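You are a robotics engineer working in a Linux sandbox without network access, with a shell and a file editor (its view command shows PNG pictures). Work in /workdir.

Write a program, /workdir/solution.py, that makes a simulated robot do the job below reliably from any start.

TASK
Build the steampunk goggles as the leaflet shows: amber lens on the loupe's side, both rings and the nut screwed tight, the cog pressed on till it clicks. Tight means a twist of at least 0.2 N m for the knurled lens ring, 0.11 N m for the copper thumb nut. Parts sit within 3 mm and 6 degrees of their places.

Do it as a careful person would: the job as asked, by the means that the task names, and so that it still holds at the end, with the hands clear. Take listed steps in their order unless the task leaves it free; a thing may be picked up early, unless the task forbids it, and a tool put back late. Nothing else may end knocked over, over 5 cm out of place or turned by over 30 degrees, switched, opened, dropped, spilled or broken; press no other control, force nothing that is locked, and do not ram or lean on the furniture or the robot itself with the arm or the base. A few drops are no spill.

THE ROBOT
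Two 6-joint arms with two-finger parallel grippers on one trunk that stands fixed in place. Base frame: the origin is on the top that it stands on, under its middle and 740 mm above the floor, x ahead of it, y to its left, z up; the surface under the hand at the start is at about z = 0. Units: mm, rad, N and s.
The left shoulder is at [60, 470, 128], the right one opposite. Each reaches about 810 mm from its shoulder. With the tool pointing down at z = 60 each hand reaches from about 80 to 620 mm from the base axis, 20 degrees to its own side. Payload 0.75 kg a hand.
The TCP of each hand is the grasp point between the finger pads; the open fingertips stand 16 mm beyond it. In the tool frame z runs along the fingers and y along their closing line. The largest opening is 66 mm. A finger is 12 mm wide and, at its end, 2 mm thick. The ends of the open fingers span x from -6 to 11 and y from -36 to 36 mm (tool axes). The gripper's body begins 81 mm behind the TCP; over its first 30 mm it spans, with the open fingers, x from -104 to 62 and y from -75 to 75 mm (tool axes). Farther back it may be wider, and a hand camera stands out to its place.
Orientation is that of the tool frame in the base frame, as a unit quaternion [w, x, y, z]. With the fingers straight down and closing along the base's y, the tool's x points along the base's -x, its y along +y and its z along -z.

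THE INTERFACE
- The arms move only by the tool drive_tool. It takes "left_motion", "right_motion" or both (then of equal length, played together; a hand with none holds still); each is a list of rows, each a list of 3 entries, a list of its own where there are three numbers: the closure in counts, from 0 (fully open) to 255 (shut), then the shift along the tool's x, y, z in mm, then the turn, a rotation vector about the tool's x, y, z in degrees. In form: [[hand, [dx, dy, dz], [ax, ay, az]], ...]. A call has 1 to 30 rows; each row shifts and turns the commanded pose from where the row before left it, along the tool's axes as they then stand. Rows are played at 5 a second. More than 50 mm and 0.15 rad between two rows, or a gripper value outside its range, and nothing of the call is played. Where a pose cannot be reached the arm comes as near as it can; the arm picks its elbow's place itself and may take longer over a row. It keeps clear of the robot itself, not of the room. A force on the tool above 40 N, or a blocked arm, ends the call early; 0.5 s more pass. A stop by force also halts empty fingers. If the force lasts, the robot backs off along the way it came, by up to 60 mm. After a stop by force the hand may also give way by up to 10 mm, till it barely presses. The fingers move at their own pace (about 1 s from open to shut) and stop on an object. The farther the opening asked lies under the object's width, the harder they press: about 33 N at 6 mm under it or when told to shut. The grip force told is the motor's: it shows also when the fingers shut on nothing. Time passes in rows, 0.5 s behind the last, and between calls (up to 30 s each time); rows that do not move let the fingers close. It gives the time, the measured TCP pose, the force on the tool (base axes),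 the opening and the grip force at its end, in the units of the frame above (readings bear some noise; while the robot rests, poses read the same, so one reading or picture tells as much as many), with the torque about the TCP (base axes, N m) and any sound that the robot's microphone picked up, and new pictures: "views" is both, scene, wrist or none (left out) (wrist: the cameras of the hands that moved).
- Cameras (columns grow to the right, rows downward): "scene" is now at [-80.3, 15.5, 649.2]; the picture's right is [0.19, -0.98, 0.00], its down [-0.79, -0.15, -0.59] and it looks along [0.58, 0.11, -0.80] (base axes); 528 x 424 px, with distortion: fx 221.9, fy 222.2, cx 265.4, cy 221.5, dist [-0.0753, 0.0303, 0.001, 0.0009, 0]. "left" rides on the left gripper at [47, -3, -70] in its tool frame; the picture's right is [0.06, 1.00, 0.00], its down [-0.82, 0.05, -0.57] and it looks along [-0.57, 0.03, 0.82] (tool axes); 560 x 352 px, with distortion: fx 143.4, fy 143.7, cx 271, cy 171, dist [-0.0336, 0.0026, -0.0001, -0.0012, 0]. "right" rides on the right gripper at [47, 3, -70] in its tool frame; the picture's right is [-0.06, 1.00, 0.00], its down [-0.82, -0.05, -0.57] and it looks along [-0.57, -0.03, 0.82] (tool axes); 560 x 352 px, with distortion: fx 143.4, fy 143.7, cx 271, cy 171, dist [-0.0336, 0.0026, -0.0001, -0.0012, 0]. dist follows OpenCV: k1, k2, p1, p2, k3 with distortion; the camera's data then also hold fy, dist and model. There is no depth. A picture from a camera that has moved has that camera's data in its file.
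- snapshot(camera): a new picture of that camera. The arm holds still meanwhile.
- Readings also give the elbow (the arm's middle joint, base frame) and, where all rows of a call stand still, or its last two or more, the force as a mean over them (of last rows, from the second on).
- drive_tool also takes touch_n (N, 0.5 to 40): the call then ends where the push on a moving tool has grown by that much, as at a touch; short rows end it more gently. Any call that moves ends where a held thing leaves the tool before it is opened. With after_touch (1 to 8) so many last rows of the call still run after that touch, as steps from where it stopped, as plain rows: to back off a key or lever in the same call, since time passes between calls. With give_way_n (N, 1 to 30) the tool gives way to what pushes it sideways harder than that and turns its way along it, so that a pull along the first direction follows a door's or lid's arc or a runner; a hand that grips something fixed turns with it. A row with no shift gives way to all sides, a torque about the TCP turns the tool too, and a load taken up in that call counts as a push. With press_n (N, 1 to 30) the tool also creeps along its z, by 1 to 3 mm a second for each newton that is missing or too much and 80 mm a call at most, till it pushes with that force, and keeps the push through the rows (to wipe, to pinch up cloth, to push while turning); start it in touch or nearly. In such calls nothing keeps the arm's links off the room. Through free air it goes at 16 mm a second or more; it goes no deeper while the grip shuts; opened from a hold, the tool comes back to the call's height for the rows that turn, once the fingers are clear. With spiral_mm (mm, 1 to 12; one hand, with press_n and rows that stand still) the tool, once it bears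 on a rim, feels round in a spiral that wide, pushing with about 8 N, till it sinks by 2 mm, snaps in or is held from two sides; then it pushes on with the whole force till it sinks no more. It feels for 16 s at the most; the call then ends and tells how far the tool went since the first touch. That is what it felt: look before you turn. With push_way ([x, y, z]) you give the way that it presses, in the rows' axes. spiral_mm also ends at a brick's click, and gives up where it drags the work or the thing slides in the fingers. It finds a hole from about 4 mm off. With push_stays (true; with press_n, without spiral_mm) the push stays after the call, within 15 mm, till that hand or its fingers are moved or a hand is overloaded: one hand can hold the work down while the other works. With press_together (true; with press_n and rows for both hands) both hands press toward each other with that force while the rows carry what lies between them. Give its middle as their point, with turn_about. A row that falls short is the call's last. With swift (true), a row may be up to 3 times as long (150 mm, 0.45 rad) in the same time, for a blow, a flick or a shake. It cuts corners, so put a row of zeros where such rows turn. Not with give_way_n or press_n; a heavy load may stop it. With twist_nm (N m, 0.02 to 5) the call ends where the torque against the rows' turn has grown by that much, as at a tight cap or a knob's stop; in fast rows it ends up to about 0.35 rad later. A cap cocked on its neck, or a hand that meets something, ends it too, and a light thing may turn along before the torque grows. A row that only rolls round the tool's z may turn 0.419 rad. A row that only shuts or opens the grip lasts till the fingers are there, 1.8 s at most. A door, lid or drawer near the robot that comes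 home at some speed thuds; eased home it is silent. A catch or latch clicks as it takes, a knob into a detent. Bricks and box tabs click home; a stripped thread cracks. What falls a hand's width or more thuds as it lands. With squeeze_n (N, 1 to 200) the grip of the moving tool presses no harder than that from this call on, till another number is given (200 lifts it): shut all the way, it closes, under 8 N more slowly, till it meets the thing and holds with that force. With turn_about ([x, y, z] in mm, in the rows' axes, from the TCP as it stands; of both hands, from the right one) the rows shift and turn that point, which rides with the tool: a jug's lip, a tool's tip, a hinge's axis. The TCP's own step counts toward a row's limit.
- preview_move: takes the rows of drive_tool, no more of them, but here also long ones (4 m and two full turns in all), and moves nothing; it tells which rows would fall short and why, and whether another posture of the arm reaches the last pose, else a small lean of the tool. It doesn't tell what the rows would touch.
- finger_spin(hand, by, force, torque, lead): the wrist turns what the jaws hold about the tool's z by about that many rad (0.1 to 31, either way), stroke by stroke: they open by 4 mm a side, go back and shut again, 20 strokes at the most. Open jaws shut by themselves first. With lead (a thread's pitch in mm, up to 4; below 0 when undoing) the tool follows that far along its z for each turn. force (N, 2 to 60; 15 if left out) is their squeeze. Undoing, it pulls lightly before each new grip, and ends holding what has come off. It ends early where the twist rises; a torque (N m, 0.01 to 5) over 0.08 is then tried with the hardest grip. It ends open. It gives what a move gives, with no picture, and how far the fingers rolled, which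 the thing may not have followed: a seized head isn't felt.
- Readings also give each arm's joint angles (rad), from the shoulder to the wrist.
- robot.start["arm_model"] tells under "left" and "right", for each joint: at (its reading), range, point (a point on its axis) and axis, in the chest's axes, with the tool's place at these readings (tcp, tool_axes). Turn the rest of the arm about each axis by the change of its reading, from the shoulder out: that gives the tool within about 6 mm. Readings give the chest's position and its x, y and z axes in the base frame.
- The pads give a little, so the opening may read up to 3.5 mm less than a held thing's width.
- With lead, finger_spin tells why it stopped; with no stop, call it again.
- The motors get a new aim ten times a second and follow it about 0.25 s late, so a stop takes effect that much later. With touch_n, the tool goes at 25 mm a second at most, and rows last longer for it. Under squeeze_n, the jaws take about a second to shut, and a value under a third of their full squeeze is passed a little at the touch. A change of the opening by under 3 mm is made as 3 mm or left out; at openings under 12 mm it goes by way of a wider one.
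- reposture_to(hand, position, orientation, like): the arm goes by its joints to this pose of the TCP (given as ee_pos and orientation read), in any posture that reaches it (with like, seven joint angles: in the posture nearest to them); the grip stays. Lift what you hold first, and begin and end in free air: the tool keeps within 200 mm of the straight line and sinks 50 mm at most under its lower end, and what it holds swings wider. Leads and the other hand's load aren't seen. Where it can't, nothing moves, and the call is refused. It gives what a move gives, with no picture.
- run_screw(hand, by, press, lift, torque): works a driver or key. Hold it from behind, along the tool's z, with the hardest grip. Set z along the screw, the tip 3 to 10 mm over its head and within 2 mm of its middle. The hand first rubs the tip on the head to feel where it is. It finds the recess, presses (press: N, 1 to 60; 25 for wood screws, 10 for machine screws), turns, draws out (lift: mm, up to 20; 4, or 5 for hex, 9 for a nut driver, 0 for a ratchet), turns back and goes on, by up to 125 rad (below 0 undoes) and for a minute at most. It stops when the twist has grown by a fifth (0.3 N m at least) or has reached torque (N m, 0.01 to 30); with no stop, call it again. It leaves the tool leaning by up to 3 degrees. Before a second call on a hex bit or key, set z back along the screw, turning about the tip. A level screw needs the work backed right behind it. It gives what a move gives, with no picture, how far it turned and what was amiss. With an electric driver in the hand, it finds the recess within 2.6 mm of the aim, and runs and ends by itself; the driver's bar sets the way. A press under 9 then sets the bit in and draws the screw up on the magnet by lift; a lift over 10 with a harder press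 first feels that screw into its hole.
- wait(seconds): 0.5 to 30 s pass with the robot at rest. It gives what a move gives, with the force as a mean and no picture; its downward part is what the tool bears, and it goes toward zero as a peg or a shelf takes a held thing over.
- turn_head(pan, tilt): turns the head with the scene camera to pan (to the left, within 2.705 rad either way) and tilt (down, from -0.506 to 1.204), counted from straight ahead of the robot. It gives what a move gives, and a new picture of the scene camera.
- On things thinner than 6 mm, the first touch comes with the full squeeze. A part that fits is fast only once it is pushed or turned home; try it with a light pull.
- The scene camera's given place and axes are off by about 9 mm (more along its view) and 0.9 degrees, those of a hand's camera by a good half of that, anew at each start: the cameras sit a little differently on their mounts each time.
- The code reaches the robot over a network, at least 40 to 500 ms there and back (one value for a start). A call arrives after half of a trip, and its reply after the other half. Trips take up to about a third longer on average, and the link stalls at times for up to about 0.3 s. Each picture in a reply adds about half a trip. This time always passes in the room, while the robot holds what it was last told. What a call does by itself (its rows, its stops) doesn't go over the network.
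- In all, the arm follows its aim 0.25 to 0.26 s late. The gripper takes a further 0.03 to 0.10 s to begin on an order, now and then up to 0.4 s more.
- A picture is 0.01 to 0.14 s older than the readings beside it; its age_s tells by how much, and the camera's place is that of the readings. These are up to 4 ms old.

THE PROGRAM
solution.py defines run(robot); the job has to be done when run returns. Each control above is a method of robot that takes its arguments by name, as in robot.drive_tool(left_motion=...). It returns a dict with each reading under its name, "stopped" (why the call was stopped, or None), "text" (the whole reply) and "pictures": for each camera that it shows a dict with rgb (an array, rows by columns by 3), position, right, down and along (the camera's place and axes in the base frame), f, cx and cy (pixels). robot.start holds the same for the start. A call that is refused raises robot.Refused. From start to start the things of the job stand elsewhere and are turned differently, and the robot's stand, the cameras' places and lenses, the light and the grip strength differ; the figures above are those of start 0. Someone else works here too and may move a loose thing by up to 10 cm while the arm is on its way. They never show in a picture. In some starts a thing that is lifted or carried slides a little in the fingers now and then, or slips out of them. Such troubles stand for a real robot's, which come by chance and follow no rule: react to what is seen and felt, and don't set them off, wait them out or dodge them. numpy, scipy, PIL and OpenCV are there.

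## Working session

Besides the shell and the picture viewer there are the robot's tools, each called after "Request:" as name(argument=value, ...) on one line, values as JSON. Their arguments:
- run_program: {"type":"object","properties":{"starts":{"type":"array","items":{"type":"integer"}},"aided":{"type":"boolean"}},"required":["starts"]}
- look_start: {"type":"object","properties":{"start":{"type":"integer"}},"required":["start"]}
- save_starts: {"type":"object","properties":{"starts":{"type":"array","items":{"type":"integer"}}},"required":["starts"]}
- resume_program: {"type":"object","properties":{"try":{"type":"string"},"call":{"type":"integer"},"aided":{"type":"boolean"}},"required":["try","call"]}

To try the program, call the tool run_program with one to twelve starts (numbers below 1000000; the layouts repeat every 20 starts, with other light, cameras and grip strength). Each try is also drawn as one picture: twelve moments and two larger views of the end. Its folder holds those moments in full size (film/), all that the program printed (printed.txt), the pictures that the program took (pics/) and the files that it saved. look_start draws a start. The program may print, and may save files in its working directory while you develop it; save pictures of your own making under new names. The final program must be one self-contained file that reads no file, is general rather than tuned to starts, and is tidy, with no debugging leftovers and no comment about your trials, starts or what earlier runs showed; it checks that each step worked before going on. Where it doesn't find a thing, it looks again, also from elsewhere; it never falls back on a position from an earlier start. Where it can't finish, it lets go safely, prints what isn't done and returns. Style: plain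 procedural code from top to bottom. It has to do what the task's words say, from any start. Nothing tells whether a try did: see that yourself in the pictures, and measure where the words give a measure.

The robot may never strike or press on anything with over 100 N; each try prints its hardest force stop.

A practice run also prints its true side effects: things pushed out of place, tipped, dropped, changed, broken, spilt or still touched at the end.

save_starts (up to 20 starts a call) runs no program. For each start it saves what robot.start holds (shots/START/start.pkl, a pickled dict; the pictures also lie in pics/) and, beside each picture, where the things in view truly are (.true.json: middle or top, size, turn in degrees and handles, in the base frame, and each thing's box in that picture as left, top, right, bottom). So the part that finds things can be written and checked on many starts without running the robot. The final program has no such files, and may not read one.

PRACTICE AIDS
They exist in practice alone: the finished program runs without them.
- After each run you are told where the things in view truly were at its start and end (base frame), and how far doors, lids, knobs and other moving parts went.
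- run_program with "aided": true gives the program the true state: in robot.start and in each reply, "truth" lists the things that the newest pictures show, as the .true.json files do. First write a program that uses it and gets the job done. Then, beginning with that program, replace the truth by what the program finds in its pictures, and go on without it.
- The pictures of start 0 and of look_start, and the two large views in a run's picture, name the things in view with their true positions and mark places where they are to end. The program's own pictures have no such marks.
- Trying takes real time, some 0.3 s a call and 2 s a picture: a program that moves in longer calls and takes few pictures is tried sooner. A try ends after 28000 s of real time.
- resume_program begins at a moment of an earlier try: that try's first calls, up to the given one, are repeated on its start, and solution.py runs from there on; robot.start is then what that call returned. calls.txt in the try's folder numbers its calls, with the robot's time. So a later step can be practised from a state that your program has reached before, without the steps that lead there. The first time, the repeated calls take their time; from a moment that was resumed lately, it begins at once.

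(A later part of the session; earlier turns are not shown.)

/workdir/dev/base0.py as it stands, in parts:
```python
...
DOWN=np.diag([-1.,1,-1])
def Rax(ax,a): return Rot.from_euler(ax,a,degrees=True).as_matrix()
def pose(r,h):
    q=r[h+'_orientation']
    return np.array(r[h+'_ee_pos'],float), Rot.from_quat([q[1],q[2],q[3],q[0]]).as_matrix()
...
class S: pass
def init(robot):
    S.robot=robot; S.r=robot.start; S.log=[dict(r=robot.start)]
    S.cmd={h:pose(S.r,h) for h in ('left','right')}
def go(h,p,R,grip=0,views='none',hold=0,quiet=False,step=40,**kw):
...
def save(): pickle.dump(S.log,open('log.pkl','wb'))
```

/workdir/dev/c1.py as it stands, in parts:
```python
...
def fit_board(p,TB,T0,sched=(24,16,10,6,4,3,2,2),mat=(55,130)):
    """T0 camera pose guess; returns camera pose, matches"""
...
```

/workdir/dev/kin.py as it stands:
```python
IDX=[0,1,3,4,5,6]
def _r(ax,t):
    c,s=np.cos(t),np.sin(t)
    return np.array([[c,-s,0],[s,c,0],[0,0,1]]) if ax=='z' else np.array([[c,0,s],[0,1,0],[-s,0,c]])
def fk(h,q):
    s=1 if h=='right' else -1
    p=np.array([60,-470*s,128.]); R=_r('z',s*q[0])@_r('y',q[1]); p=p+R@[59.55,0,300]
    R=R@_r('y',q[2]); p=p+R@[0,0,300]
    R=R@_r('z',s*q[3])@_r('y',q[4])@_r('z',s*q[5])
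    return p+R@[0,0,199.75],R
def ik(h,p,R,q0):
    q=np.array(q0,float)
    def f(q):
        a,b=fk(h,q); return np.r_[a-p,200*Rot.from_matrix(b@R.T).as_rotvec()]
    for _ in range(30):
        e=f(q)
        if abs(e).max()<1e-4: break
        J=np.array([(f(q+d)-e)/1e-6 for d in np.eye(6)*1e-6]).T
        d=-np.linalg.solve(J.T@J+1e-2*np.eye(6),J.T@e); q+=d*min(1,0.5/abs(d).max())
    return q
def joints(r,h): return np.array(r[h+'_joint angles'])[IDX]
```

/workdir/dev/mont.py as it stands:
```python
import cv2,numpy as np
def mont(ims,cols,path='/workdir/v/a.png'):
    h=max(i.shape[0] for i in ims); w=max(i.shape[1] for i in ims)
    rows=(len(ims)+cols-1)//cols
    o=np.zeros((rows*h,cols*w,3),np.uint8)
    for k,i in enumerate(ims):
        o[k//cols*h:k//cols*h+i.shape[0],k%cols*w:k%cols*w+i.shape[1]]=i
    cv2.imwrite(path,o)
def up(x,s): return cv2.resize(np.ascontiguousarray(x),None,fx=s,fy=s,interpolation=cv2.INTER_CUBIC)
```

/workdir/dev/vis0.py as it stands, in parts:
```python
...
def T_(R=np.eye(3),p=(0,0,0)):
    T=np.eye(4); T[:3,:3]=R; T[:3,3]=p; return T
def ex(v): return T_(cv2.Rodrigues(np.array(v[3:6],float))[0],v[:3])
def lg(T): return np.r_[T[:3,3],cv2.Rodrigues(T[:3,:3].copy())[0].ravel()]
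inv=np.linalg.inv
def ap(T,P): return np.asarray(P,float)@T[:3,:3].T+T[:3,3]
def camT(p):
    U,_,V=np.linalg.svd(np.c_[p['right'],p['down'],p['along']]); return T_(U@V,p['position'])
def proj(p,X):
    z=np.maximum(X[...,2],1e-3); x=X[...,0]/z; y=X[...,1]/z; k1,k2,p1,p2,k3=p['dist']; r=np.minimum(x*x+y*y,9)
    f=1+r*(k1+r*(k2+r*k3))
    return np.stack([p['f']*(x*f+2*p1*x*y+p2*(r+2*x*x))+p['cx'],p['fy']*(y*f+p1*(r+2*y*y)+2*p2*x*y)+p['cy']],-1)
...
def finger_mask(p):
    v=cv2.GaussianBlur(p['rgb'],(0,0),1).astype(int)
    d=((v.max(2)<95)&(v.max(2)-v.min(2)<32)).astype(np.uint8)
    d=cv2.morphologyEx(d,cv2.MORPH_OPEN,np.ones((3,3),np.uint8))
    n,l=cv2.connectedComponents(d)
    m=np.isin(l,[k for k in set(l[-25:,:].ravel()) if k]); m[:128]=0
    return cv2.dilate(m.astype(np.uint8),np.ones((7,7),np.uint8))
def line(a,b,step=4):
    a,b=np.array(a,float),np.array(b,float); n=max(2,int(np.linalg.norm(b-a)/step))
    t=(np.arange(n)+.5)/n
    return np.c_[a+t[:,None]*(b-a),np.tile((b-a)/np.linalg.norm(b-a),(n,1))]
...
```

```bash
cd /workdir; cat dev/base0.py dev/kin.py - > solution.py <<'EOF'
def run(robot):
    init(robot)
    rng=np.random.default_rng(int(abs(robot.start['left_ee_pos'][0])*10))
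    b=[t for t in robot.start['truth'] if 'board' in t['name']][0]['centre']
    r=robot.turn_head(pan=0,tilt=1.15); S.log.append(dict(h='scene',r=r))
    go('left',[200,380,240],DOWN,quiet=True)
    for h,s in (('right',-1),('left',1)):
        for k in range(26):
            while True:
                P=np.array([b[0]+rng.uniform(-50,60),s*rng.uniform(-30,260),rng.uniform(85,150)])
                R=Rax('x',rng.normal()*12)@Rax('y',rng.normal()*12)@Rax('z',rng.uniform(-100,100)-s*30)@DOWN
                if k<5: P=np.array([b[0],s*40,100.]); R=DOWN
                q=ik(h,P,R,joints(S.r,h))
                if np.linalg.norm(fk(h,q)[0]-P)<.1 and q[2]>.6 and abs(q[5])<2.8 and q[4]>.3: break
            g=[0,64,128,192,255][k] if k<5 else int(rng.choice([0,0,60,120,180,230]))
            p0,R0=S.cmd[h]
            if np.linalg.norm(Rot.from_matrix(R0.T@R).as_rotvec())>2.5: go(h,(P+p0)/2,DOWN,quiet=True)
            go(h,P,R,grip=g,views='wrist',hold=3,quiet=True)
        go(h,[200,s*380,240],DOWN,quiet=True)
    r=robot.turn_head(pan=0,tilt=1.15); S.log.append(dict(h='scene',r=r))
    save()
EOF
```

```text
(no output)
```

Request:
run_program(starts=[2,4,9,17], aided=true)

```text
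start 2: the program ran to its end; ended at 155 s after 59 calls; force stops 2, the hardest at 60 N; side effects: none; picture: runs/005_start2/film.png
truly, at the start (base frame, mm): goggle frame middle [220.0, 25.0, 38.0], turned -90.0 degrees; green goggle lens middle [371.0, -33.0, 5.0], turned -80.0 degrees; amber goggle lens middle [154.0, 209.0, 14.0], turned -122.0 degrees; black loupe spacer middle [283.0, -33.0, 22.0], turned -137.0 degrees; swing loupe middle [181.0, -205.0, 13.0], turned -88.0 degrees; knurled lens ring middle [308.0, 256.0, 16.0], turned 18.0 degrees; knurled lens ring middle [170.0, 290.0, 16.0], turned -90.0 degrees; copper thumb nut middle [338.0, -208.0, 7.0], turned 179.0 degrees; silver brow cog middle [128.0, -192.0, 16.0], turned 21.0 degrees; goggles leaflet middle [524.0, 38.0, 133.0], turned -88.0 degrees; goggles project board middle [220.0, 25.0, 11.0], turned -90.0 degrees
truly, at the end (base frame, mm): goggle frame middle [223.0, 30.0, 38.0], turned -90.0 degrees; green goggle lens middle [371.0, -33.0, 5.0], turned -80.0 degrees; amber goggle lens middle [156.0, 213.0, 14.0], turned -122.0 degrees; black loupe spacer middle [286.0, -28.0, 22.0], turned -136.0 degrees; swing loupe middle [176.0, -215.0, 13.0], turned -86.0 degrees; knurled lens ring middle [309.0, 261.0, 16.0], turned 19.0 degrees; knurled lens ring middle [171.0, 294.0, 16.0], turned -90.0 degrees; copper thumb nut middle [342.0, -207.0, 7.0], turned 168.0 degrees; silver brow cog middle [141.0, -179.0, 16.0], turned 20.0 degrees; goggles project board middle [223.0, 30.0, 11.0], turned -90.0 degrees

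start 4: the program ran to its end; ended at 169 s after 60 calls; force stops 0; side effects: none; picture: runs/005_start4/film.png
truly, at the start (base frame, mm): goggle frame middle [315.0, -21.0, 38.0], turned -99.0 degrees; green goggle lens middle [423.0, 58.0, 5.0], turned -90.0 degrees; amber goggle lens middle [220.0, 67.0, 14.0], turned 139.0 degrees; black loupe spacer middle [387.0, -291.0, 13.0], turned 162.0 degrees; swing loupe middle [146.0, -208.0, 9.0], turned -10.0 degrees; knurled lens ring middle [361.0, 157.0, 16.0], turned -169.0 degrees; knurled lens ring middle [210.0, 231.0, 16.0], turned -176.0 degrees; copper thumb nut middle [340.0, -372.0, 16.0], turned 46.0 degrees; silver brow cog middle [226.0, -198.0, 17.0], turned 81.0 degrees; goggles project board middle [270.0, -75.0, 11.0], turned -90.0 degrees; goggles leaflet middle [572.0, -108.0, 133.0], turned -92.0 degrees
truly, at the end (base frame, mm): goggle frame middle [315.0, -21.0, 38.0], turned -99.0 degrees; green goggle lens middle [423.0, 58.0, 5.0], turned -90.0 degrees; amber goggle lens middle [220.0, 67.0, 14.0], turned 139.0 degrees; black loupe spacer middle [387.0, -291.0, 13.0], turned 162.0 degrees; swing loupe middle [146.0, -208.0, 9.0], turned -10.0 degrees; knurled lens ring middle [361.0, 157.0, 16.0], turned -169.0 degrees; knurled lens ring middle [210.0, 231.0, 16.0], turned -176.0 degrees; copper thumb nut middle [340.0, -372.0, 16.0], turned 46.0 degrees; silver brow cog middle [226.0, -198.0, 17.0], turned 81.0 degrees; goggles project board middle [270.0, -75.0, 11.0], turned -90.0 degrees; art brush middle [575.0, 599.0, 126.0], turned -162.0 degrees; art brush middle [582.0, 590.0, 125.0], turned -176.0 degrees

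start 9: the program ran to its end; ended at 162 s after 59 calls; force stops 0; side effects: none; picture: runs/005_start9/film.png
truly, at the start (base frame, mm): goggle frame middle [192.0, -67.0, 38.0], turned -147.0 degrees; green goggle lens middle [200.0, 124.0, 14.0], turned 6.0 degrees; amber goggle lens middle [120.0, 155.0, 14.0], turned -90.0 degrees; black loupe spacer middle [279.0, -205.0, 13.0], turned -169.0 degrees; swing loupe middle [159.0, -241.0, 13.0], turned 154.0 degrees; knurled lens ring middle [206.0, 278.0, 16.0], turned 103.0 degrees; knurled lens ring middle [81.0, 232.0, 16.0], turned -40.0 degrees; copper thumb nut middle [308.0, -312.0, 7.0], turned -98.0 degrees; silver brow cog middle [115.0, -183.0, 16.0], turned -23.0 degrees; goggles leaflet middle [457.0, -78.0, 133.0], turned -85.0 degrees; goggles project board middle [170.0, -25.0, 11.0], turned -90.0 degrees
truly, at the end (base frame, mm): goggle frame middle [192.0, -67.0, 38.0], turned -147.0 degrees; green goggle lens middle [200.0, 124.0, 14.0], turned 6.0 degrees; amber goggle lens middle [120.0, 155.0, 14.0], turned -90.0 degrees; black loupe spacer middle [279.0, -205.0, 13.0], turned -169.0 degrees; swing loupe middle [159.0, -241.0, 13.0], turned 154.0 degrees; knurled lens ring middle [206.0, 278.0, 16.0], turned 103.0 degrees; knurled lens ring middle [81.0, 232.0, 16.0], turned -40.0 degrees; copper thumb nut middle [308.0, -312.0, 7.0], turned -98.0 degrees; silver brow cog middle [115.0, -183.0, 16.0], turned -23.0 degrees; art brush middle [482.0, 640.0, 125.0], turned -176.0 degrees; art brush middle [475.0, 649.0, 126.0], turned -162.0 degrees; tall glass middle [497.0, 653.0, 75.0], turned 90.0 degrees; goggles project board middle [170.0, -25.0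, 11.0], turned -90.0 degrees

start 17: the program ran to its end; ended at 170 s after 60 calls; force stops 0; side effects: none; picture: runs/005_start17/film.png
truly, at the start (base frame, mm): goggle frame middle [350.0, -98.0, 37.0], turned 1.0 degrees; green goggle lens middle [276.0, 69.0, 15.0], turned -170.0 degrees; amber goggle lens middle [198.0, 151.0, 14.0], turned -76.0 degrees; black loupe spacer middle [369.0, -195.0, 22.0], turned 134.0 degrees; swing loupe middle [245.0, -191.0, 13.0], turned 25.0 degrees; knurled lens ring middle [332.0, 297.0, 14.0], turned 94.0 degrees; knurled lens ring middle [238.0, 268.0, 16.0], turned -77.0 degrees; copper thumb nut middle [298.0, -327.0, 16.0], turned -113.0 degrees; silver brow cog middle [211.0, -290.0, 16.0], turned 150.0 degrees; goggles project board middle [270.0, -25.0, 11.0], turned -90.0 degrees; goggles leaflet middle [580.0, -25.0, 133.0], turned -90.0 degrees
truly, at the end (base frame, mm): goggle frame middle [350.0, -98.0, 37.0], turned 1.0 degrees; green goggle lens middle [276.0, 69.0, 15.0], turned -170.0 degrees; amber goggle lens middle [198.0, 151.0, 14.0], turned -76.0 degrees; black loupe spacer middle [369.0, -195.0, 22.0], turned 134.0 degrees; swing loupe middle [245.0, -191.0, 13.0], turned 25.0 degrees; knurled lens ring middle [332.0, 297.0, 14.0], turned 94.0 degrees; knurled lens ring middle [238.0, 268.0, 16.0], turned -77.0 degrees; copper thumb nut middle [298.0, -327.0, 16.0], turned -113.0 degrees; silver brow cog middle [211.0, -290.0, 16.0], turned 150.0 degrees; goggles project board middle [270.0, -25.0, 11.0], turned -90.0 degrees
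```

```bash
cd /workdir; ls runs; du -sh runs; df -h . | tail -1
```

```text
002_start2
003_start2
004_start2
005_start17
005_start2
005_start4
005_start9
255M	runs
/dev/vda        252G  1.8G   80G   3% /
```

```bash
cd /workdir; python3 -c "
import sys; sys.path.insert(0,'dev')
from base0 import *
L=pickle.load(open('runs/005_start2/log.pkl','rb'))
for i,e in enumerate(L[2:],2):
    if e['h']=='scene': continue
    h=e['h']; p,R=pose(e['r'],h)
    if np.linalg.norm(p-e['p'])>15 or e['r']['stopped']:
        print(i,h,e['p'],p,e['r'][h+'_joint angles'],e['r']['stopped'],e['r']['clock'])
        print('   prev',L[i-1]['r'][h+'_joint angles'])
        if e['r']['stopped']: print(e['r']['text'][:600])
" | head -50
```

```text
10 right [170.01 -58.5  107.26] [174.  -92.  107.5] [1.335, 0.394, 0.0, 1.47, -0.113, 1.602, 0.609] None 21.1
   prev [1.206, 0.173, 0.0, 1.777, 0.073, 1.344, 1.77]
11 right [198.83 -12.92  92.89] [225.3 -94.2  98.9] [1.154, 0.162, 0.0, 1.81, 0.005, 1.031, 0.738] None 23.6
   prev [1.335, 0.394, 0.0, 1.47, -0.113, 1.602, 0.609]
12 right [ 256.42 -237.04  138.87] [ 151.9 -158.6  105.6] [1.332, -0.108, 0.0, 2.126, -0.093, 0.991, 1.351] None 25.2
   prev [1.154, 0.162, 0.0, 1.81, 0.005, 1.031, 0.738]
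13 right [ 230.39 -172.24  115.21] [ 152.  -159.4  105.5] [1.333, -0.103, 0.0, 2.122, -0.098, 1.0, 1.356] None 26.8
   prev [1.332, -0.108, 0.0, 2.126, -0.093, 0.991, 1.351]
14 right [ 244.84 -133.42  118.46] [ 181.6 -140.   123.5] [1.136, 0.168, 0.0, 1.733, 0.147, 1.456, 0.246] None 29.8
   prev [1.333, -0.103, 0.0, 2.122, -0.098, 1.0, 1.356]
15 right [ 209.21 -163.39  109.75] [ 141.6 -135.5  106.9] [1.323, -0.185, 0.0, 2.251, 0.024, 0.681, -0.302] None 32.8
   prev [1.136, 0.168, 0.0, 1.733, 0.147, 1.456, 0.246]
16 right [ 194.1  -168.28  101.5 ] [ 122.4 -125.6   99.5] [1.246, -0.23, 0.0, 2.449, 0.773, 0.37, -0.67] None 35.0
   prev [1.323, -0.185, 0.0, 2.251, 0.024, 0.681, -0.302]
17 right [ 205.77 -203.16  121.58] [ 122.7 -138.7   99.7] [1.339, -0.29, 0.0, 2.487, 0.271, 0.293, 0.447] None 37.1
   prev [1.246, -0.23, 0.0, 2.449, 0.773, 0.37, -0.67]
18 right [ 217.45 -238.05  141.65] [ 122.4 -138.7  100.1] [1.339, -0.291, 0.0, 2.489, 0.276, 0.293, 0.459] None 38.5
   prev [1.339, -0.29, 0.0, 2.487, 0.271, 0.293, 0.447]
19 right [ 210.33 -124.99  124.32] [ 121.4 -139.6   99.5] [1.339, -0.293, 0.0, 2.489, 0.283, 0.298, 0.459] None 40.0
   prev [1.339, -0.291, 0.0, 2.489, 0.276, 0.293, 0.459]
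20 right [178.53 -60.33 133.35] [ 121.9 -138.8  100.2] [1.339, -0.293, 0.0, 2.489, 0.284, 0.291, 0.457] None 41.5
   prev [1.339, -0.293, 0.0, 2.489, 0.283, 0.298, 0.459]
21 right [ 256.95 -115.71  135.23] [ 141.7 -176.9   30.8] [0.799, 0.349, 0.0, 2.159, 0.862, 1.302, -0.312] None 44.6
   prev [1.339, -0.293, 0.0, 2.489, 0.284, 0.291, 0.457]
22 right [200.86 -22.56 142.88] [ 159.7 -116.3   99.1] [0.911, 0.072, 0.0, 2.147, 0.937, 1.03, -1.347] None 48.2
   prev [0.799, 0.349, 0.0, 2.159, 0.862, 1.302, -0.312]
23 right [176.03 -28.59 111.33] [119.6 -99.  105.6] [0.874, 0.293, 0.0, 2.192, 1.386, 1.365, -0.246] None 52.2
   prev [0.911, 0.072, 0.0, 2.147, 0.937, 1.03, -1.347]
24 right [ 210.28 -187.26  122.43] [  79.5 -209.3   48.1] [0.677, 0.257, 0.0, 2.775, 1.599, 1.276, -2.363] stopped in row 14 (right hand): the force on the tool passed its limit at 47 N (the readings are from after the stop); the commanded pose is now the measured one 55.7
   prev [0.874, 0.293, 0.0, 2.192, 1.386, 1.365, -0.246]
clock: 55.7
left_ee_pos: [200.6, 380.5, 239.8]
left_orientation: [0.004, -0.002, 1.0, -0.003]
left_ft_force: [0.4, -1.5, -0.2]
left_ft_torque: [-0.01, -0.04, 0.08]
left_gripper_width: 66.0
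left_grip_force: 0.0
left_joint angles: [0.565, -0.646, 0.0, 2.096, 0.002, 1.682, 0.567]
left_elbow: [-51.8, 541.0, 403.0]
right_ee_pos: [79.5, -209.3, 48.1]
right_orientation: [0.086, -0.553, 0.58, 0.592]
right_ft_force: [-0.2, -7.7, 4.5]
right_ft_torque: [-0.39, -0.56, -0.19]
right_gripper_width: 48.8
right_grip_force: 0.0
right_joint angles: [0.677, 0.257, 0.0, 2.775, 1.599, 1.276, -2.363]
right_elbow: [1
25 right [215.  -66.2  90.3] [118.1 -95.1  68.2] [0.937, 0.279, 0.0, 2.201, 1.3, 1.147, -0.913] None 58.6
   prev [0.677, 0.257, 0.0, 2.775, 1.599, 1.276, -2.363]
26 right [221.79  28.76 148.51] [201.1 -51.  123.8] [0.796, 0.51, 0.0, 1.756, 1.297, 1.545, -1.58] None 61.4
```

```bash
cd /workdir; python3 -c "
import sys; sys.path.insert(0,'dev')
from base0 import *
L=pickle.load(open('runs/005_start2/log.pkl','rb'))
for i in (10,11,24):
    t=L[i]['r']['text'].split('\n'); print(i,[l for l in t if not l.startswith(('left_','right_','chest','head'))], Rot.from_matrix(L[i]['R']@DOWN.T).as_euler('XYZ',degrees=True))
import re,collections
c=collections.Counter()
for s in (2,4,9,17):
  L=pickle.load(open(f'runs/005_start{s}/log.pkl','rb'))
  for e in L[1:]:
    for l in e['r']['text'].split('\n'):
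        if not l.startswith(('left_','right_','chest','head','clock')): c[re.sub(r'-?[\d.]+','#',l)[:260]]+=1
for k,v in c.items(): print(v,k)
L=pickle.load(open('runs/002_start2/log.pkl','rb'))
print([l for l in L[5]['text'].split('\n') if not l.startswith(('left_','right_','chest','head'))])
"
```

```text
10 ['clock: 21.1', "right hand out of reach, approached as far as the arm can: row 11 (row 11: the arm would meet the robot's body; short by 2.0 mm and 0.105 rad)", "right joints allow a turn about the tool's z of: [2.443, -3.491]"] [-16.12 -14.95 107.16]
11 ['clock: 23.6', "right joints allow a turn about the tool's z of: [2.269, -3.665]"] [-3.36  9.16 87.2 ]
24 ['clock: 55.7', "right joints allow a turn about the tool's z of: [3.316, -0.698]", 'stops so far: 1, the hardest at 47 N', 'stopped in row 14 (right hand): the force on the tool passed its limit at 47 N (the readings are from after the stop); the commanded pose is now the measured one'] [ 14.67   4.57 112.36]
117 left joints allow a turn about the tool's z of: [#, #]
113 right joints allow a turn about the tool's z of: [#, #]
13 right hand out of reach, approached as far as the arm can: row # (row #: the arm would meet the robot's body; short by # mm and # rad)
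36 stops so far: #, the hardest at # N
2 stopped in row # (right hand): the force on the tool passed its limit at # N (the readings are from after the stop); the commanded pose is now the measured one
3 left hand out of reach, approached as far as the arm can: row # (row #: the arm would meet the robot's body; short by # mm and # rad)
['clock: 9.7', 'right hand out of reach, approached as far as the arm can: row 1 (row 1: the arm is stretched; short by 34.0 mm and 0.0 rad)', "right joints allow a turn about the tool's z of: [2.094, -4.014]"]
```

```bash
cd /workdir; cat > dev/c2.py <<'EOF'
import sys; sys.path.insert(0,'dev')
from c1 import *
from base0 import pose
exec(open('dev/kin.py').read())
out={}
for s in (2,4,9,17):
    L=pickle.load(open(f'runs/005_start{s}/log.pkl','rb'))
    b=[t for t in L[0]['r']['truth'] if 'board' in t['name']][0]['centre']
    TB=T_(p=(b[0],b[1],0))
    corr={}
    for i,e in enumerate(L[1:],1):
        h=e['h']
        if h=='scene' or not e['r']['pictures'] or (s==2 and i>=21): continue
        p=e['r']['pictures'][h]; p['mask']=finger_mask(p); C=camT(p)
        if h not in corr:
            cands=[T_(Rot.from_euler('z',a,degrees=True).as_matrix()@C[:3,:3],C[:3,3]) for a in (-6,-3,0,3,6)]
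        else: cands=[C@corr[h]]
        T,m=max([fit_board(p,TB,c) for c in cands],key=lambda t:t[1]['frac'])
        if m['frac']>.7 and len(m['E'])>150:
            corr[h]=inv(C)@T
            pp,R=pose(e['r'],h)
            out.setdefault((s,h),[]).append(dict(i=i,T=T,C=C,m=m,tool=T_(R,pp),q=joints(e['r'],h),prev=joints(L[i-1]['r'],h),p={k:v for k,v in p.items() if k not in('g','im','mask','rgb')},TB=TB,w=e['r'][h+'_gripper_width']))
        else: print('bad',s,h,i,m['frac'],len(m['E']))
    print(s,{h:(len(out[s,h]),lg(c)*[1,1,1,57,57,57]) for h,c in corr.items()})
pickle.dump(out,open('v/c2.pkl','wb'))
EOF
time python3 dev/c2.py
```

```text
bad 2 right 8 0.9666666666666667 145
2 {'right': (16, array([ 1.05,  1.61,  0.01, -0.15,  0.06, -0.87]))}
bad 4 right 13 0.6594594594594595 122
bad 4 right 22 0.8426966292134831 150
bad 4 right 23 0.6 99
bad 4 right 30 0.8731343283582089 117
bad 4 left 37 0.7745098039215687 79
bad 4 left 40 0.672 252
bad 4 left 41 0.5548780487804879 182
bad 4 left 45 0.8145161290322581 101
bad 4 left 48 0.7105263157894737 54
bad 4 left 54 0.6835443037974683 108
bad 4 left 55 0.8156424581005587 146
4 {'right': (22, array([ 0.51,  1.09,  7.79, -0.98,  3.3 , -0.2 ])), 'left': (19, array([-2.86, -0.94,  7.34,  0.12,  1.54, -1.7 ]))}
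bad 9 left 40 0.6603260869565217 243
bad 9 left 43 0.39154929577464787 139
bad 9 left 48 0.8838709677419355 137
bad 9 left 51 0.6774193548387096 42
bad 9 left 52 0.6 30
9 {'right': (26, array([  5.11,   6.89, -16.18,   1.07,   0.49,   1.73])), 'left': (21, array([-2.09,  7.65,  4.48,  2.04,  2.8 , -3.31]))}
bad 17 right 3 0.6350877192982456 181
bad 17 right 11 0.2842809364548495 85
bad 17 right 19 0.9012345679012346 146
bad 17 right 24 0.40816326530612246 80
bad 17 right 25 0.36538461538461536 95
bad 17 left 52 0.44 143
bad 17 left 54 0.6326530612244898 62
17 {'right': (21, array([-10.63,   0.09,  -0.75,  -2.92,   0.72,  -4.91])), 'left': (24, array([ 0.12, -1.05, -6.49,  2.41,  1.1 , -2.65]))}
real	0m22.074s
user	0m21.519s
sys	0m0.652s
```

```bash
cd /workdir; cat > dev/c3.py <<'EOF'
import sys; sys.path.insert(0,'dev')
from vis0 import *
exec(open('dev/kin.py').read())
D=pickle.load(open('v/c2.pkl','rb'))
def grav(h,q):
    # gravity torques (Nm) from rough masses
    s=1 if h=='right' else -1
    def pe(q):
        p=np.array([0,0,0.]); R=_r('z',s*q[0])@_r('y',q[1]); u=0.8*(R@[30,0,200])[2]; p=p+R@[59.55,0,300]
        R=R@_r('y',q[2]); u+=0.75*(p+R@[0,0,170])[2]; p=p+R@[0,0,300]
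        R=R@_r('z',s*q[3])@_r('y',q[4])@_r('z',s*q[5]); u+=0.75*(p+R@[0,0,90])[2]
        return u*9.81e-3
    return -np.array([(pe(q+d)-pe(q-d))/2e-4 for d in np.eye(6)*1e-4])
for key,rec in D.items():
    h=key[1]
    for r in rec:
        r['q']=ik(h,r['tool'][:3,3],r['tool'][:3,:3],r['q']); r['tau']=grav(h,r['q']); r['M']=inv(r['tool'])@r['C']
        r['sg']=np.clip((r['q']-r['prev'])/.02,-1,1)
    M=rec[0]['M']
    def model(x,r):
        q=r['q']+x[:6]+x[12:18]*r['tau']+x[18:24]*r['sg']+x[24:30]*np.tanh(r['tau']/.1)
        p,R=fk(h,q); return ex(x[30:36])@T_(R,p)@r['M']@ex(x[6:12])
    print(key,len(rec))
    for name,use in (('off+mount',[1,1,0,0,0,0]),('+comp',[1,1,1,0,0,0]),('+comp+base',[1,1,1,0,0,1]),('+back',[1,1,1,1,0,0]),('+gsign',[1,1,1,0,1,0])):
        sd=np.r_[[.03]*6,5,5,12,.01,.01,.01,[.005]*6,[.005]*6,[.005]*6,3,3,3,.005,.005,.005]*np.maximum(np.repeat(use,6),1e-5)
        def res(z):
            x=z*sd
            return np.r_[np.concatenate([lg(inv(r['T'])@model(x,r))*[1,1,1,57.3,57.3,57.3]/np.hypot(r['m']['sd'],[.3,.3,.3,.08,.08,.08]) for r in rec]),z]
        z=least_squares(res,np.zeros(36),loss='soft_l1',f_scale=2).x; x=z*sd
        E=np.array([lg(inv(r['T'])@model(x,r))*[1,1,1,57.3,57.3,57.3] for r in rec])
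        print('  ',name,'mad',1.48*np.median(abs(E),0),'off deg',np.degrees(x[:6]).round(1),'mount',(x[6:12]*[1,1,1,57,57,57]).round(1),*[(np.degrees(x[6*k:6*k+6]) if k<5 else x[30:]*[1,1,1,57,57,57]).round(2) for k in (2,3,4,5) if use[k]])
EOF
time python3 dev/c3.py
```

```text
(2, 'right') 16
   off+mount mad [0.27 0.4  0.27 0.17 0.05 0.12] off deg [ 0.8  0.3 -0.6 -1.6 -0.1  1.4] mount [-2.5  2.8 -1.4  0.2 -0.5 -0.1]
   +comp mad [0.23 0.41 0.36 0.15 0.04 0.11] off deg [ 0.8  0.5 -1.4 -1.6 -0.2  1.4] mount [-2.5  3.1 -1.5  0.2 -0.5 -0.1] [-0.   -0.03  0.26  0.16 -0.17 -0.  ]
   +comp+base mad [0.16 0.35 0.14 0.09 0.03 0.07] off deg [ 0.5  0.3 -0.6 -1.4 -0.1  1. ] mount [-2.8  3.5 -1.6  0.2 -0.3 -0. ] [-0.    0.    0.07  0.16 -0.12  0.  ] [-1.14  1.47 -0.74 -0.09 -0.25 -0.06]
   +back mad [0.21 0.35 0.38 0.13 0.04 0.12] off deg [ 0.8  0.5 -1.3 -1.6 -0.1  1.4] mount [-2.4  3.  -1.5  0.2 -0.5 -0.1] [ 0.   -0.02  0.24  0.2  -0.19 -0.  ] [ 0.03  0.   -0.    0.03 -0.03  0.01]
   +gsign mad [0.21 0.4  0.38 0.14 0.03 0.11] off deg [ 0.8  0.5 -1.3 -1.6 -0.1  1.4] mount [-2.4  3.1 -1.5  0.2 -0.5 -0.1] [ 0.   -0.02  0.25  0.   -0.25  0.  ] [-0.    0.01 -0.03  0.1   0.03 -0.  ]
(4, 'right') 22
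   off+mount mad [0.6  0.59 0.42 0.11 0.09 0.06] off deg [-0.8 -0.6  0.7  2.7 -0.7 -3.3] mount [ 1.2  1.4  9.2 -0.2  0.  -0.4]
   +comp mad [0.57 0.64 0.3  0.14 0.1  0.07] off deg [-0.8 -0.8  0.5  2.7 -0.7 -3.3] mount [ 1.2  1.2  9.5 -0.2  0.  -0.4] [-0.    0.03  0.03  0.02 -0.12  0.  ]
   +comp+base mad [0.27 0.46 0.25 0.12 0.04 0.06] off deg [-0.7  0.3  0.2  2.8 -0.4 -3.2] mount [ 1.6  1.6  8.8 -0.2 -0.  -0.4] [-0.   -0.   -0.12 -0.04 -0.02  0.  ] [-0.07 -2.43  0.99  0.33 -0.29 -0.05]
   +back mad [0.45 0.58 0.32 0.14 0.12 0.08] off deg [-0.8 -0.9  0.6  2.7 -0.6 -3.3] mount [ 1.3  0.9  9.9 -0.2 -0.  -0.4] [ 0.    0.04  0.01  0.15 -0.09  0.  ] [ 0.05 -0.   -0.01  0.03 -0.01  0.05]
   +gsign mad [0.57 0.62 0.31 0.15 0.11 0.07] off deg [-0.8 -0.8  0.5  2.7 -0.7 -3.3] mount [ 1.2  1.2  9.5 -0.2  0.  -0.4] [-0.    0.03  0.05  0.11  0.   -0.  ] [-0.   -0.02  0.02 -0.03 -0.04 -0.  ]
(4, 'left') 19
   off+mount mad [0.56 0.67 0.38 0.1  0.15 0.05] off deg [-0.2 -0.4  0.5  0.4 -0.2  1.6] mount [-4.4 -1.8  9.2  0.1  0.  -0.1]
   +comp mad [0.63 0.84 0.27 0.09 0.12 0.05] off deg [-0.2 -0.8 -0.2  0.4 -0.1  1.6] mount [-4.5 -1.9  9.6  0.1  0.  -0.1] [-0.    0.05  0.22 -0.01  0.32 -0.  ]
   +comp+base mad [0.43 0.48 0.4  0.07 0.1  0.07] off deg [-0.4 -0.7  0.4  0.8 -0.1  1.4] mount [-4.3 -1.2  8.9  0.1 -0.  -0.1] [-0.    0.02 -0.    0.07 -0.11 -0.  ] [ 0.13  1.07 -4.76  0.42 -0.36  0.01]
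   +back mad [0.7  0.63 0.22 0.09 0.14 0.07] off deg [-0.2 -1.  -0.5  0.4 -0.1  1.6] mount [-4.4 -1.9  9.8  0.1  0.  -0.1] [-0.    0.07  0.31  0.12  0.2   0.  ] [-0.03 -0.01  0.05  0.03 -0.01 -0.03]
   +gsign mad [0.62 0.85 0.26 0.09 0.12 0.04] off deg [-0.2 -0.8 -0.2  0.4 -0.1  1.6] mount [-4.5 -1.9  9.6  0.1  0.  -0.1] [0.   0.05 0.23 0.03 0.36 0.  ] [-0.   -0.02 -0.01 -0.01 -0.01  0.  ]
(9, 'right') 26
   off+mount mad [0.64 0.71 0.42 0.14 0.09 0.11] off deg [-1.3 -0.3  0.   2.   1.5 -0.8] mount [ -0.2   2.2 -11.4   0.1   0.1  -0.1]
   +comp mad [0.6  0.65 0.35 0.12 0.09 0.07] off deg [-1.3 -0.4  0.6  2.   1.6 -0.8] mount [ -0.2   2.2 -11.4   0.    0.1  -0.1] [-0.    0.02 -0.18  0.19  0.04 -0.  ]
   +comp+base mad [0.42 0.35 0.34 0.11 0.06 0.05] off deg [-1.  -0.1  0.5  2.2  1.6 -0.4] mount [  0.3   2.2 -11.4   0.    0.1  -0. ] [-0.    0.01 -0.17  0.35  0.13 -0.  ] [ 3.01 -1.78  0.93  0.16 -0.19  0.16]
   +back mad [0.63 0.79 0.42 0.13 0.07 0.09] off deg [-1.3 -0.4  0.5  2.   1.6 -0.8] mount [ -0.1   2.1 -11.1   0.    0.1  -0. ] [-0.    0.02 -0.16  0.12  0.01  0.  ] [ 0.04  0.    0.   -0.04 -0.03 -0.03]
   +gsign mad [0.61 0.66 0.35 0.12 0.09 0.07] off deg [-1.3 -0.3  0.6  2.   1.6 -0.8] mount [ -0.2   2.2 -11.4   0.    0.1  -0.1] [-0.    0.02 -0.17  0.06  0.04 -0.  ] [ 0.   -0.01  0.02  0.04 -0.   -0.  ]
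(9, 'left') 21
   off+mount mad [0.97 1.29 0.52 0.15 0.21 0.09] off deg [-1.6  0.1 -0.2  2.5  1.8  1.3] mount [-1.4  2.5  5.5 -0.1  0.  -0.1]
   +comp mad [0.77 0.74 0.39 0.14 0.17 0.08] off deg [-1.5 -0.  -1.6  2.5  1.6  1.4] mount [-1.4  2.8  5.  -0.   0.  -0.1] [ 0.    0.03  0.5  -0.5  -0.52 -0.  ]
   +comp+base mad [0.37 0.39 0.23 0.09 0.06 0.03] off deg [-1.   0.7 -0.1  2.9  1.6  1.9] mount [-2.3  2.9  6.2 -0.   0.1 -0.1] [ 0.    0.01 -0.03 -0.31 -0.    0.  ] [ 4.15  3.11  2.95 -0.38 -0.53 -0.22]
   +back mad [0.72 0.74 0.41 0.16 0.18 0.06] off deg [-1.5 -0.  -1.7  2.5  1.6  1.4] mount [-1.4  2.7  5.2 -0.   0.  -0.1] [-0.    0.03  0.52 -0.5  -0.47 -0.  ] [0.03 0.01 0.   0.03 0.02 0.03]
   +gsign mad [0.7  0.75 0.42 0.14 0.17 0.09] off deg [-1.5 -0.  -1.6  2.5  1.5  1.4] mount [-1.4  2.9  5.  -0.   0.  -0.1] [ 0.    0.03  0.51 -0.17 -0.41  0.  ] [-0.   -0.   -0.04 -0.1  -0.04 -0.  ]
(17, 'right') 21
   off+mount mad [0.68 0.54 0.44 0.17 0.11 0.06] off deg [ 0.4  0.8 -1.3 -2.9  2.6 -2.6] mount [-6.6 -0.8 -4.3 -0.3  0.1 -0.2]
   +comp mad [0.69 0.52 0.28 0.09 0.17 0.07] off deg [ 0.4  1.1 -0.8 -2.9  2.5 -2.6] mount [-6.6 -0.6 -4.8 -0.3  0.1 -0.2] [ 0.   -0.04 -0.15 -0.52 -0.14 -0.  ]
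   +comp+base mad [0.34 0.46 0.26 0.1  0.1  0.04] off deg [ 0.7  0.1  0.4 -3.   2.2 -2. ] mount [-7.  -0.2 -5.3 -0.3  0.1 -0.1] [-0.    0.02 -0.19 -0.14 -0.19 -0.  ] [ 3.71  1.12  0.25  0.08 -0.01  0.3 ]
   +back mad [0.68 0.47 0.36 0.13 0.17 0.06] off deg [ 0.4  1.2 -0.9 -2.9  2.5 -2.6] mount [-6.7 -0.5 -4.9 -0.3  0.1 -0.2] [ 0.   -0.04 -0.12 -0.51  0.05  0.  ] [-0.    0.01  0.03 -0.    0.06  0.02]
   +gsign mad [0.73 0.53 0.3  0.1  0.17 0.07] off deg [ 0.4  1.1 -0.8 -2.9  2.5 -2.6] mount [-6.6 -0.5 -4.8 -0.4  0.1 -0.2] [ 0.   -0.04 -0.14 -0.24 -0.05  0.  ] [ 0.    0.03 -0.02 -0.08 -0.03  0.  ]
(17, 'left') 24
   off+mount mad [0.68 0.64 0.52 0.16 0.06 0.08] off deg [-0.3  0.5 -1.3 -1.6  3.   2.2] mount [ 0.5  0.1  1.8 -0.3  0.1 -0.2]
   +comp mad [0.46 0.82 0.31 0.2  0.1  0.09] off deg [-0.4  1.3 -1.5 -1.6  2.9  2.2] mount [ 0.6  0.5  1.1 -0.3  0.1 -0.2] [-0.   -0.11  0.07 -0.17  0.01  0.  ]
   +comp+base mad [0.34 0.28 0.15 0.07 0.08 0.05] off deg [ 0.3 -0.7  0.2 -1.9  2.7  3.3] mount [ 0.5 -0.1  2.1 -0.3  0.1 -0.2] [ 0.   -0.01 -0.07  0.   -0.01 -0.  ] [ 4.58  0.08 -0.36  0.1   0.48 -0.32]
   +back mad [0.54 0.71 0.39 0.19 0.11 0.11] off deg [-0.4  1.3 -1.5 -1.6  2.9  2.3] mount [ 0.6  0.7  1.  -0.3  0.1 -0.2] [-0.   -0.11  0.07 -0.31  0.04 -0.  ] [-0.02 -0.02  0.01 -0.04  0.03  0.01]
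   +gsign mad [0.48 0.85 0.29 0.19 0.1  0.08] off deg [-0.4  1.3 -1.4 -1.6  2.9  2.2] mount [ 0.6  0.6  1.1 -0.3  0.1 -0.2] [ 0.   -0.12  0.07 -0.03  0.01  0.  ] [-0.    0.03 -0.04 -0.05 -0.    0.  ]
real	0m43.213s
user	0m43.322s
sys	0m0.080s
```

```bash
cd /workdir; python3 -c "
import sys; sys.path.insert(0,'dev')
from mont import *
from vis0 import *
L=pickle.load(open('runs/005_start4/log.pkl','rb'))
es=[e for e in L[1:] if e['h']=='right' and e['r']['pictures']]
print([e['r']['right_gripper_width'] for e in es[:5]],es[0]['r']['right_grip_force'],es[4]['r']['right_grip_force'])
g=lambda x:(255*(x/255.)**.6).astype(np.uint8)
mont([up(g(es[i]['r']['pictures']['right']['rgb'][110:352,130:410,::-1]),2.8) for i in (0,2,3,4)],2)
"
```

```text
[65.9, 49.0, 33.0, 16.0, 0.0] 0.1 21.4
```

View /workdir/v/a.png

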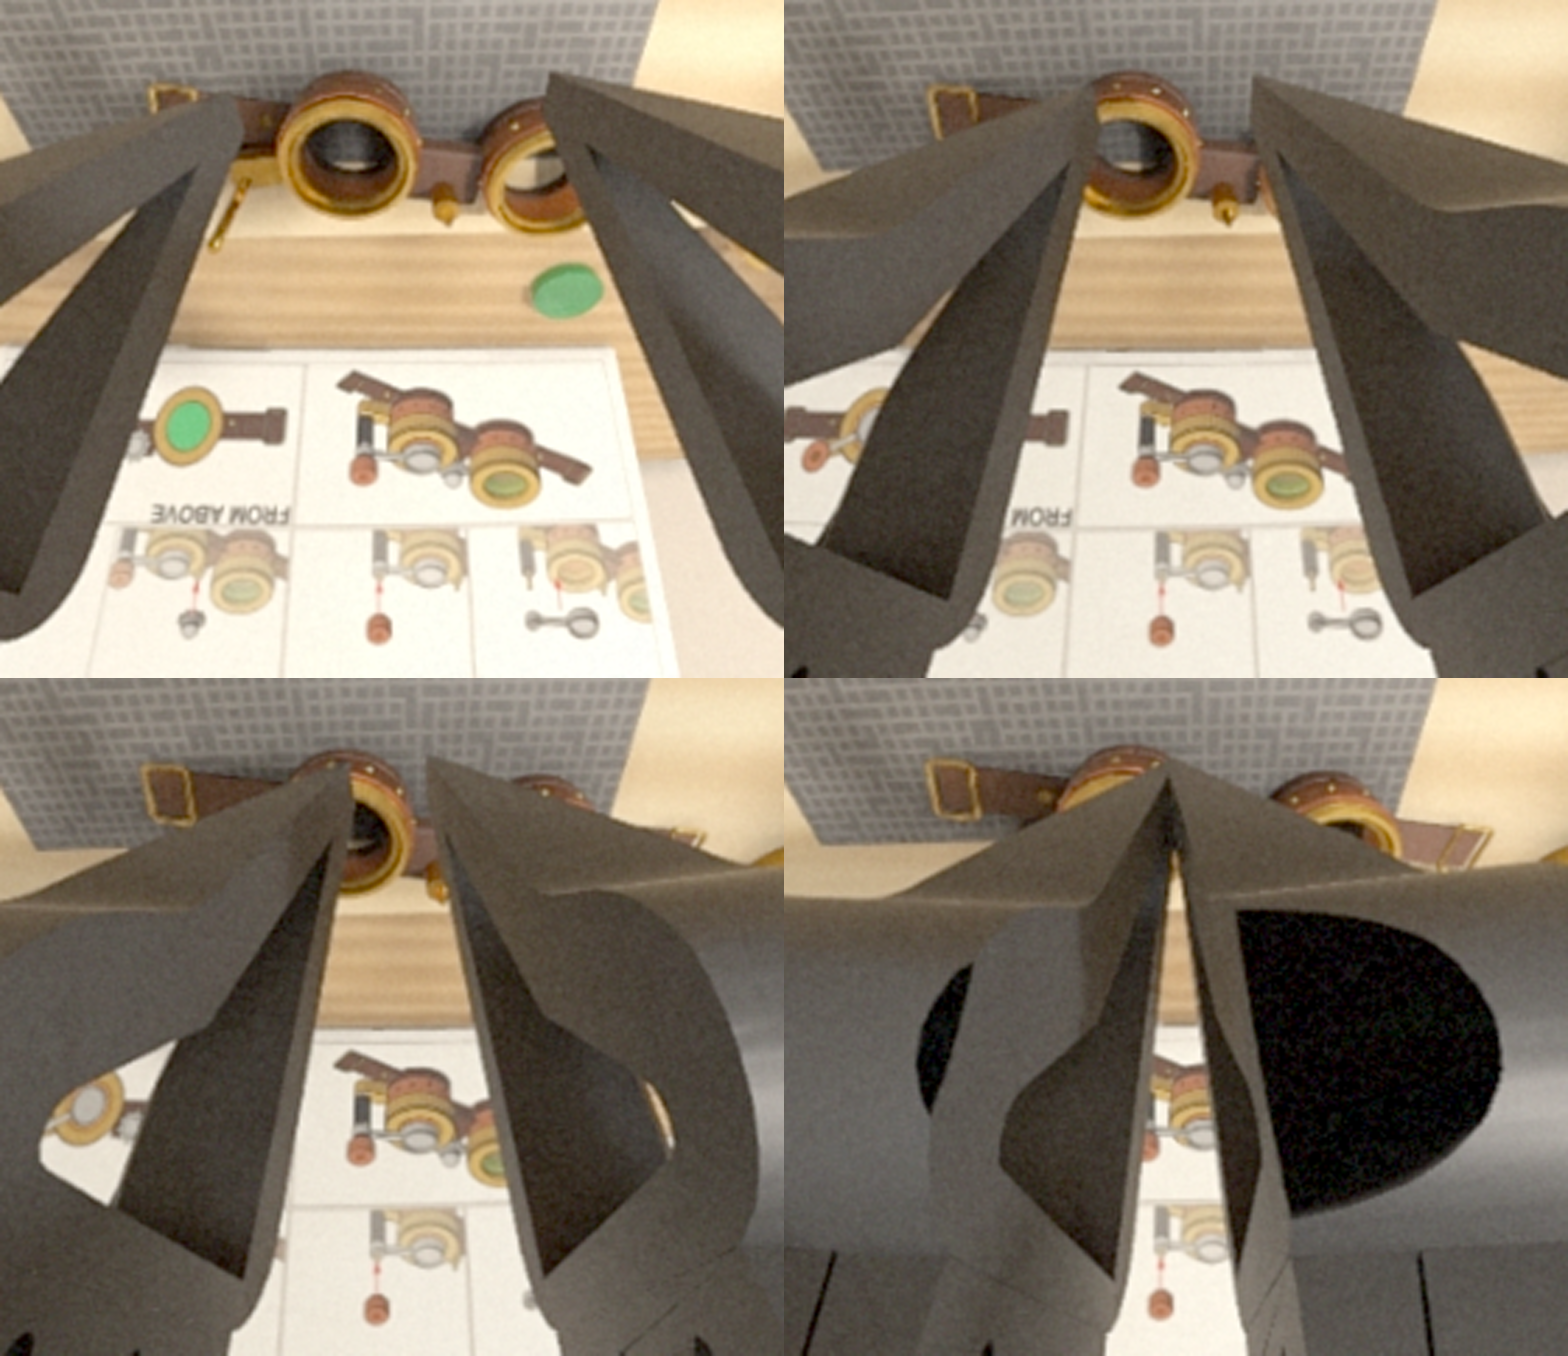

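```bash
cd /workdir; cat > dev/c4.py <<'EOF'
import sys; sys.path.insert(0,'dev')
exec(open('dev/c3.py').read().split("for key,rec in D.items():")[0])
from mont import *
mounts={}
for key,rec in D.items():
    h=key[1]
    for r in rec:
        r['q']=ik(h,r['tool'][:3,3],r['tool'][:3,:3],r['q']); r['M']=inv(r['tool'])@r['C']
    M=rec[0]['M']@ex(np.mean([lg(inv(rec[0]['M'])@r['M']) for r in rec],0))
    print(key,'M spread',np.std([lg(inv(M)@r['M']) for r in rec],0)*[1,1,1,57,57,57], M[:3,3])
    np.set_printoptions(precision=4); print(M[:3,:3].ravel()); np.set_printoptions(precision=2)
    def model(x,r):
        p,R=fk(h,r['q']+x[:6]); return ex(x[12:18])@T_(R,p)@r['M']@ex(x[6:12])
    sd=np.r_[[.03]*6,5,5,12,.005,.005,.005,3,3,3,.005,.005,.005]
    def res(z):
        x=z*sd
        return np.r_[np.concatenate([lg(inv(r['T'])@model(x,r))*[1,1,1,57.3,57.3,57.3]/np.hypot(r['m']['sd'],[.3,.3,.3,.08,.08,.08]) for r in rec]),z]
    o=least_squares(res,np.zeros(18),loss='soft_l1',f_scale=2); x=o.x*sd
    print('   mount',x[6:9],'sd',(np.sqrt(np.diag(inv(o.jac.T@o.jac)))*sd)[6:9])
    mounts[key]=M@ex(x[6:12])
pickle.dump(mounts,open('v/mounts.pkl','wb'))
EOF
python3 dev/c4.py
cat > dev/c5.py <<'EOF'
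import sys; sys.path.insert(0,'dev')
from vis0 import *
from mont import *
mounts=pickle.load(open('v/mounts.pkl','rb'))
xs=np.arange(-25,30,.5); ys=np.arange(-4,45,.5); zs=np.arange(-60,24,.5)
G=np.stack(np.meshgrid(xs,ys,zs,indexing='ij'),-1).reshape(-1,3).astype(np.float32)
cnt=np.zeros(len(G)); N=0
for s in (2,4,9,17):
    L=pickle.load(open(f'runs/005_start{s}/log.pkl','rb'))
    for e in L[1:][::2]:
        h=e['h']
        if (s,h) not in mounts or not e['r']['pictures']: continue
        p=e['r']['pictures'][h]; w=e['r'][h+'_gripper_width']
        br=(cv2.GaussianBlur(p['rgb'],(0,0),.5)[...,0]>135).astype(np.uint8)
        for sg in (1,-1):
            X=ap(inv(mounts[s,h]),(G+[0,w/2,0])*[1,sg,1]); uv=np.round(proj(p,X)).astype(int)
            ok=(X[:,2]>5)&(uv[:,0]>=0)&(uv[:,0]<560)&(uv[:,1]>=0)&(uv[:,1]<352)
            cnt[ok]+=br[uv[ok,1],uv[ok,0]]; N+=1
occ=(cnt<N*.04).reshape(len(xs),len(ys),len(zs))
np.save('v/occ.npy',occ)
ims=[]
for z in (16,14,12,8,4,0,-10,-20,-30,-40):
    k=np.argmin(abs(zs-z)); im=np.dstack([up((occ[:,:,k]*255).astype(np.uint8),3)]*3)
    cv2.line(im,(0,150),(300,150),(0,0,255)); cv2.line(im,(24,0),(24,330),(0,0,255)); cv2.putText(im,str(z),(200,20),0,.7,(0,255,0))
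    for t in range(-20,30,10): cv2.line(im,(0,150+t*6),(8,150+t*6),(0,255,0)); 
    for t in range(0,45,10): cv2.line(im,(24+t*6,0),(24+t*6,8),(0,255,0)); 
    ims.append(im)
mont(ims,5)
EOF
time python3 dev/c5.py
```

```text
(2, 'right') M spread [0.25 0.14 0.15 0.05 0.04 0.05] [ 47.62   2.76 -70.02]
[-0.0585 -0.817  -0.5737  0.9983 -0.0482 -0.0332 -0.0006 -0.5746  0.8184]
   mount [-2.95  3.43 -1.6 ] sd [0.31 0.33 0.33]
(4, 'right') M spread [0.24 0.19 0.13 0.03 0.05 0.03] [ 47.08   2.75 -70.04]
[-0.0597 -0.8168 -0.5738  0.9982 -0.0488 -0.0344  0.0001 -0.5749  0.8183]
   mount [1.76 1.51 9.02] sd [0.26 0.31 0.43]
(4, 'left') M spread [0.24 0.14 0.19 0.05 0.03 0.03] [ 47.06  -2.96 -70.06]
[ 0.06   -0.8169 -0.5736  0.9982  0.0494  0.034   0.0006 -0.5746  0.8184]
   mount [-4.31 -1.27  8.96] sd [0.29 0.27 0.35]
(9, 'right') M spread [0.23 0.16 0.16 0.05 0.04 0.05] [ 47.17   3.04 -70.  ]
[-0.0606 -0.8168 -0.5738  0.9982 -0.0497 -0.0346 -0.0003 -0.5748  0.8183]
   mount [  0.3    2.2  -11.52] sd [0.3  0.21 0.3 ]
(9, 'left') M spread [0.17 0.29 0.23 0.06 0.05 0.05] [ 47.3   -2.62 -70.09]
[ 0.0593 -0.8169 -0.5738  0.9982  0.0485  0.0342 -0.0001 -0.5748  0.8183]
   mount [-2.21  2.67  6.47] sd [0.25 0.31 0.39]
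(17, 'right') M spread [0.32 0.19 0.2  0.04 0.05 0.04] [ 47.04   2.92 -70.06]
[-0.0604 -0.8169 -0.5737  0.9982 -0.0495 -0.0347 -0.     -0.5747  0.8184]
   mount [-6.85 -0.49 -4.88] sd [0.29 0.26 0.35]
(17, 'left') M spread [0.37 0.23 0.2  0.04 0.05 0.05] [ 47.03  -2.83 -70.03]
[ 0.0592 -0.8168 -0.5739  0.9982  0.0484  0.0341 -0.     -0.5749  0.8182]
   mount [ 0.63 -0.12  2.15] sd [0.26 0.31 0.42]
real	0m20.197s
user	0m36.174s
sys	0m3.073s
```

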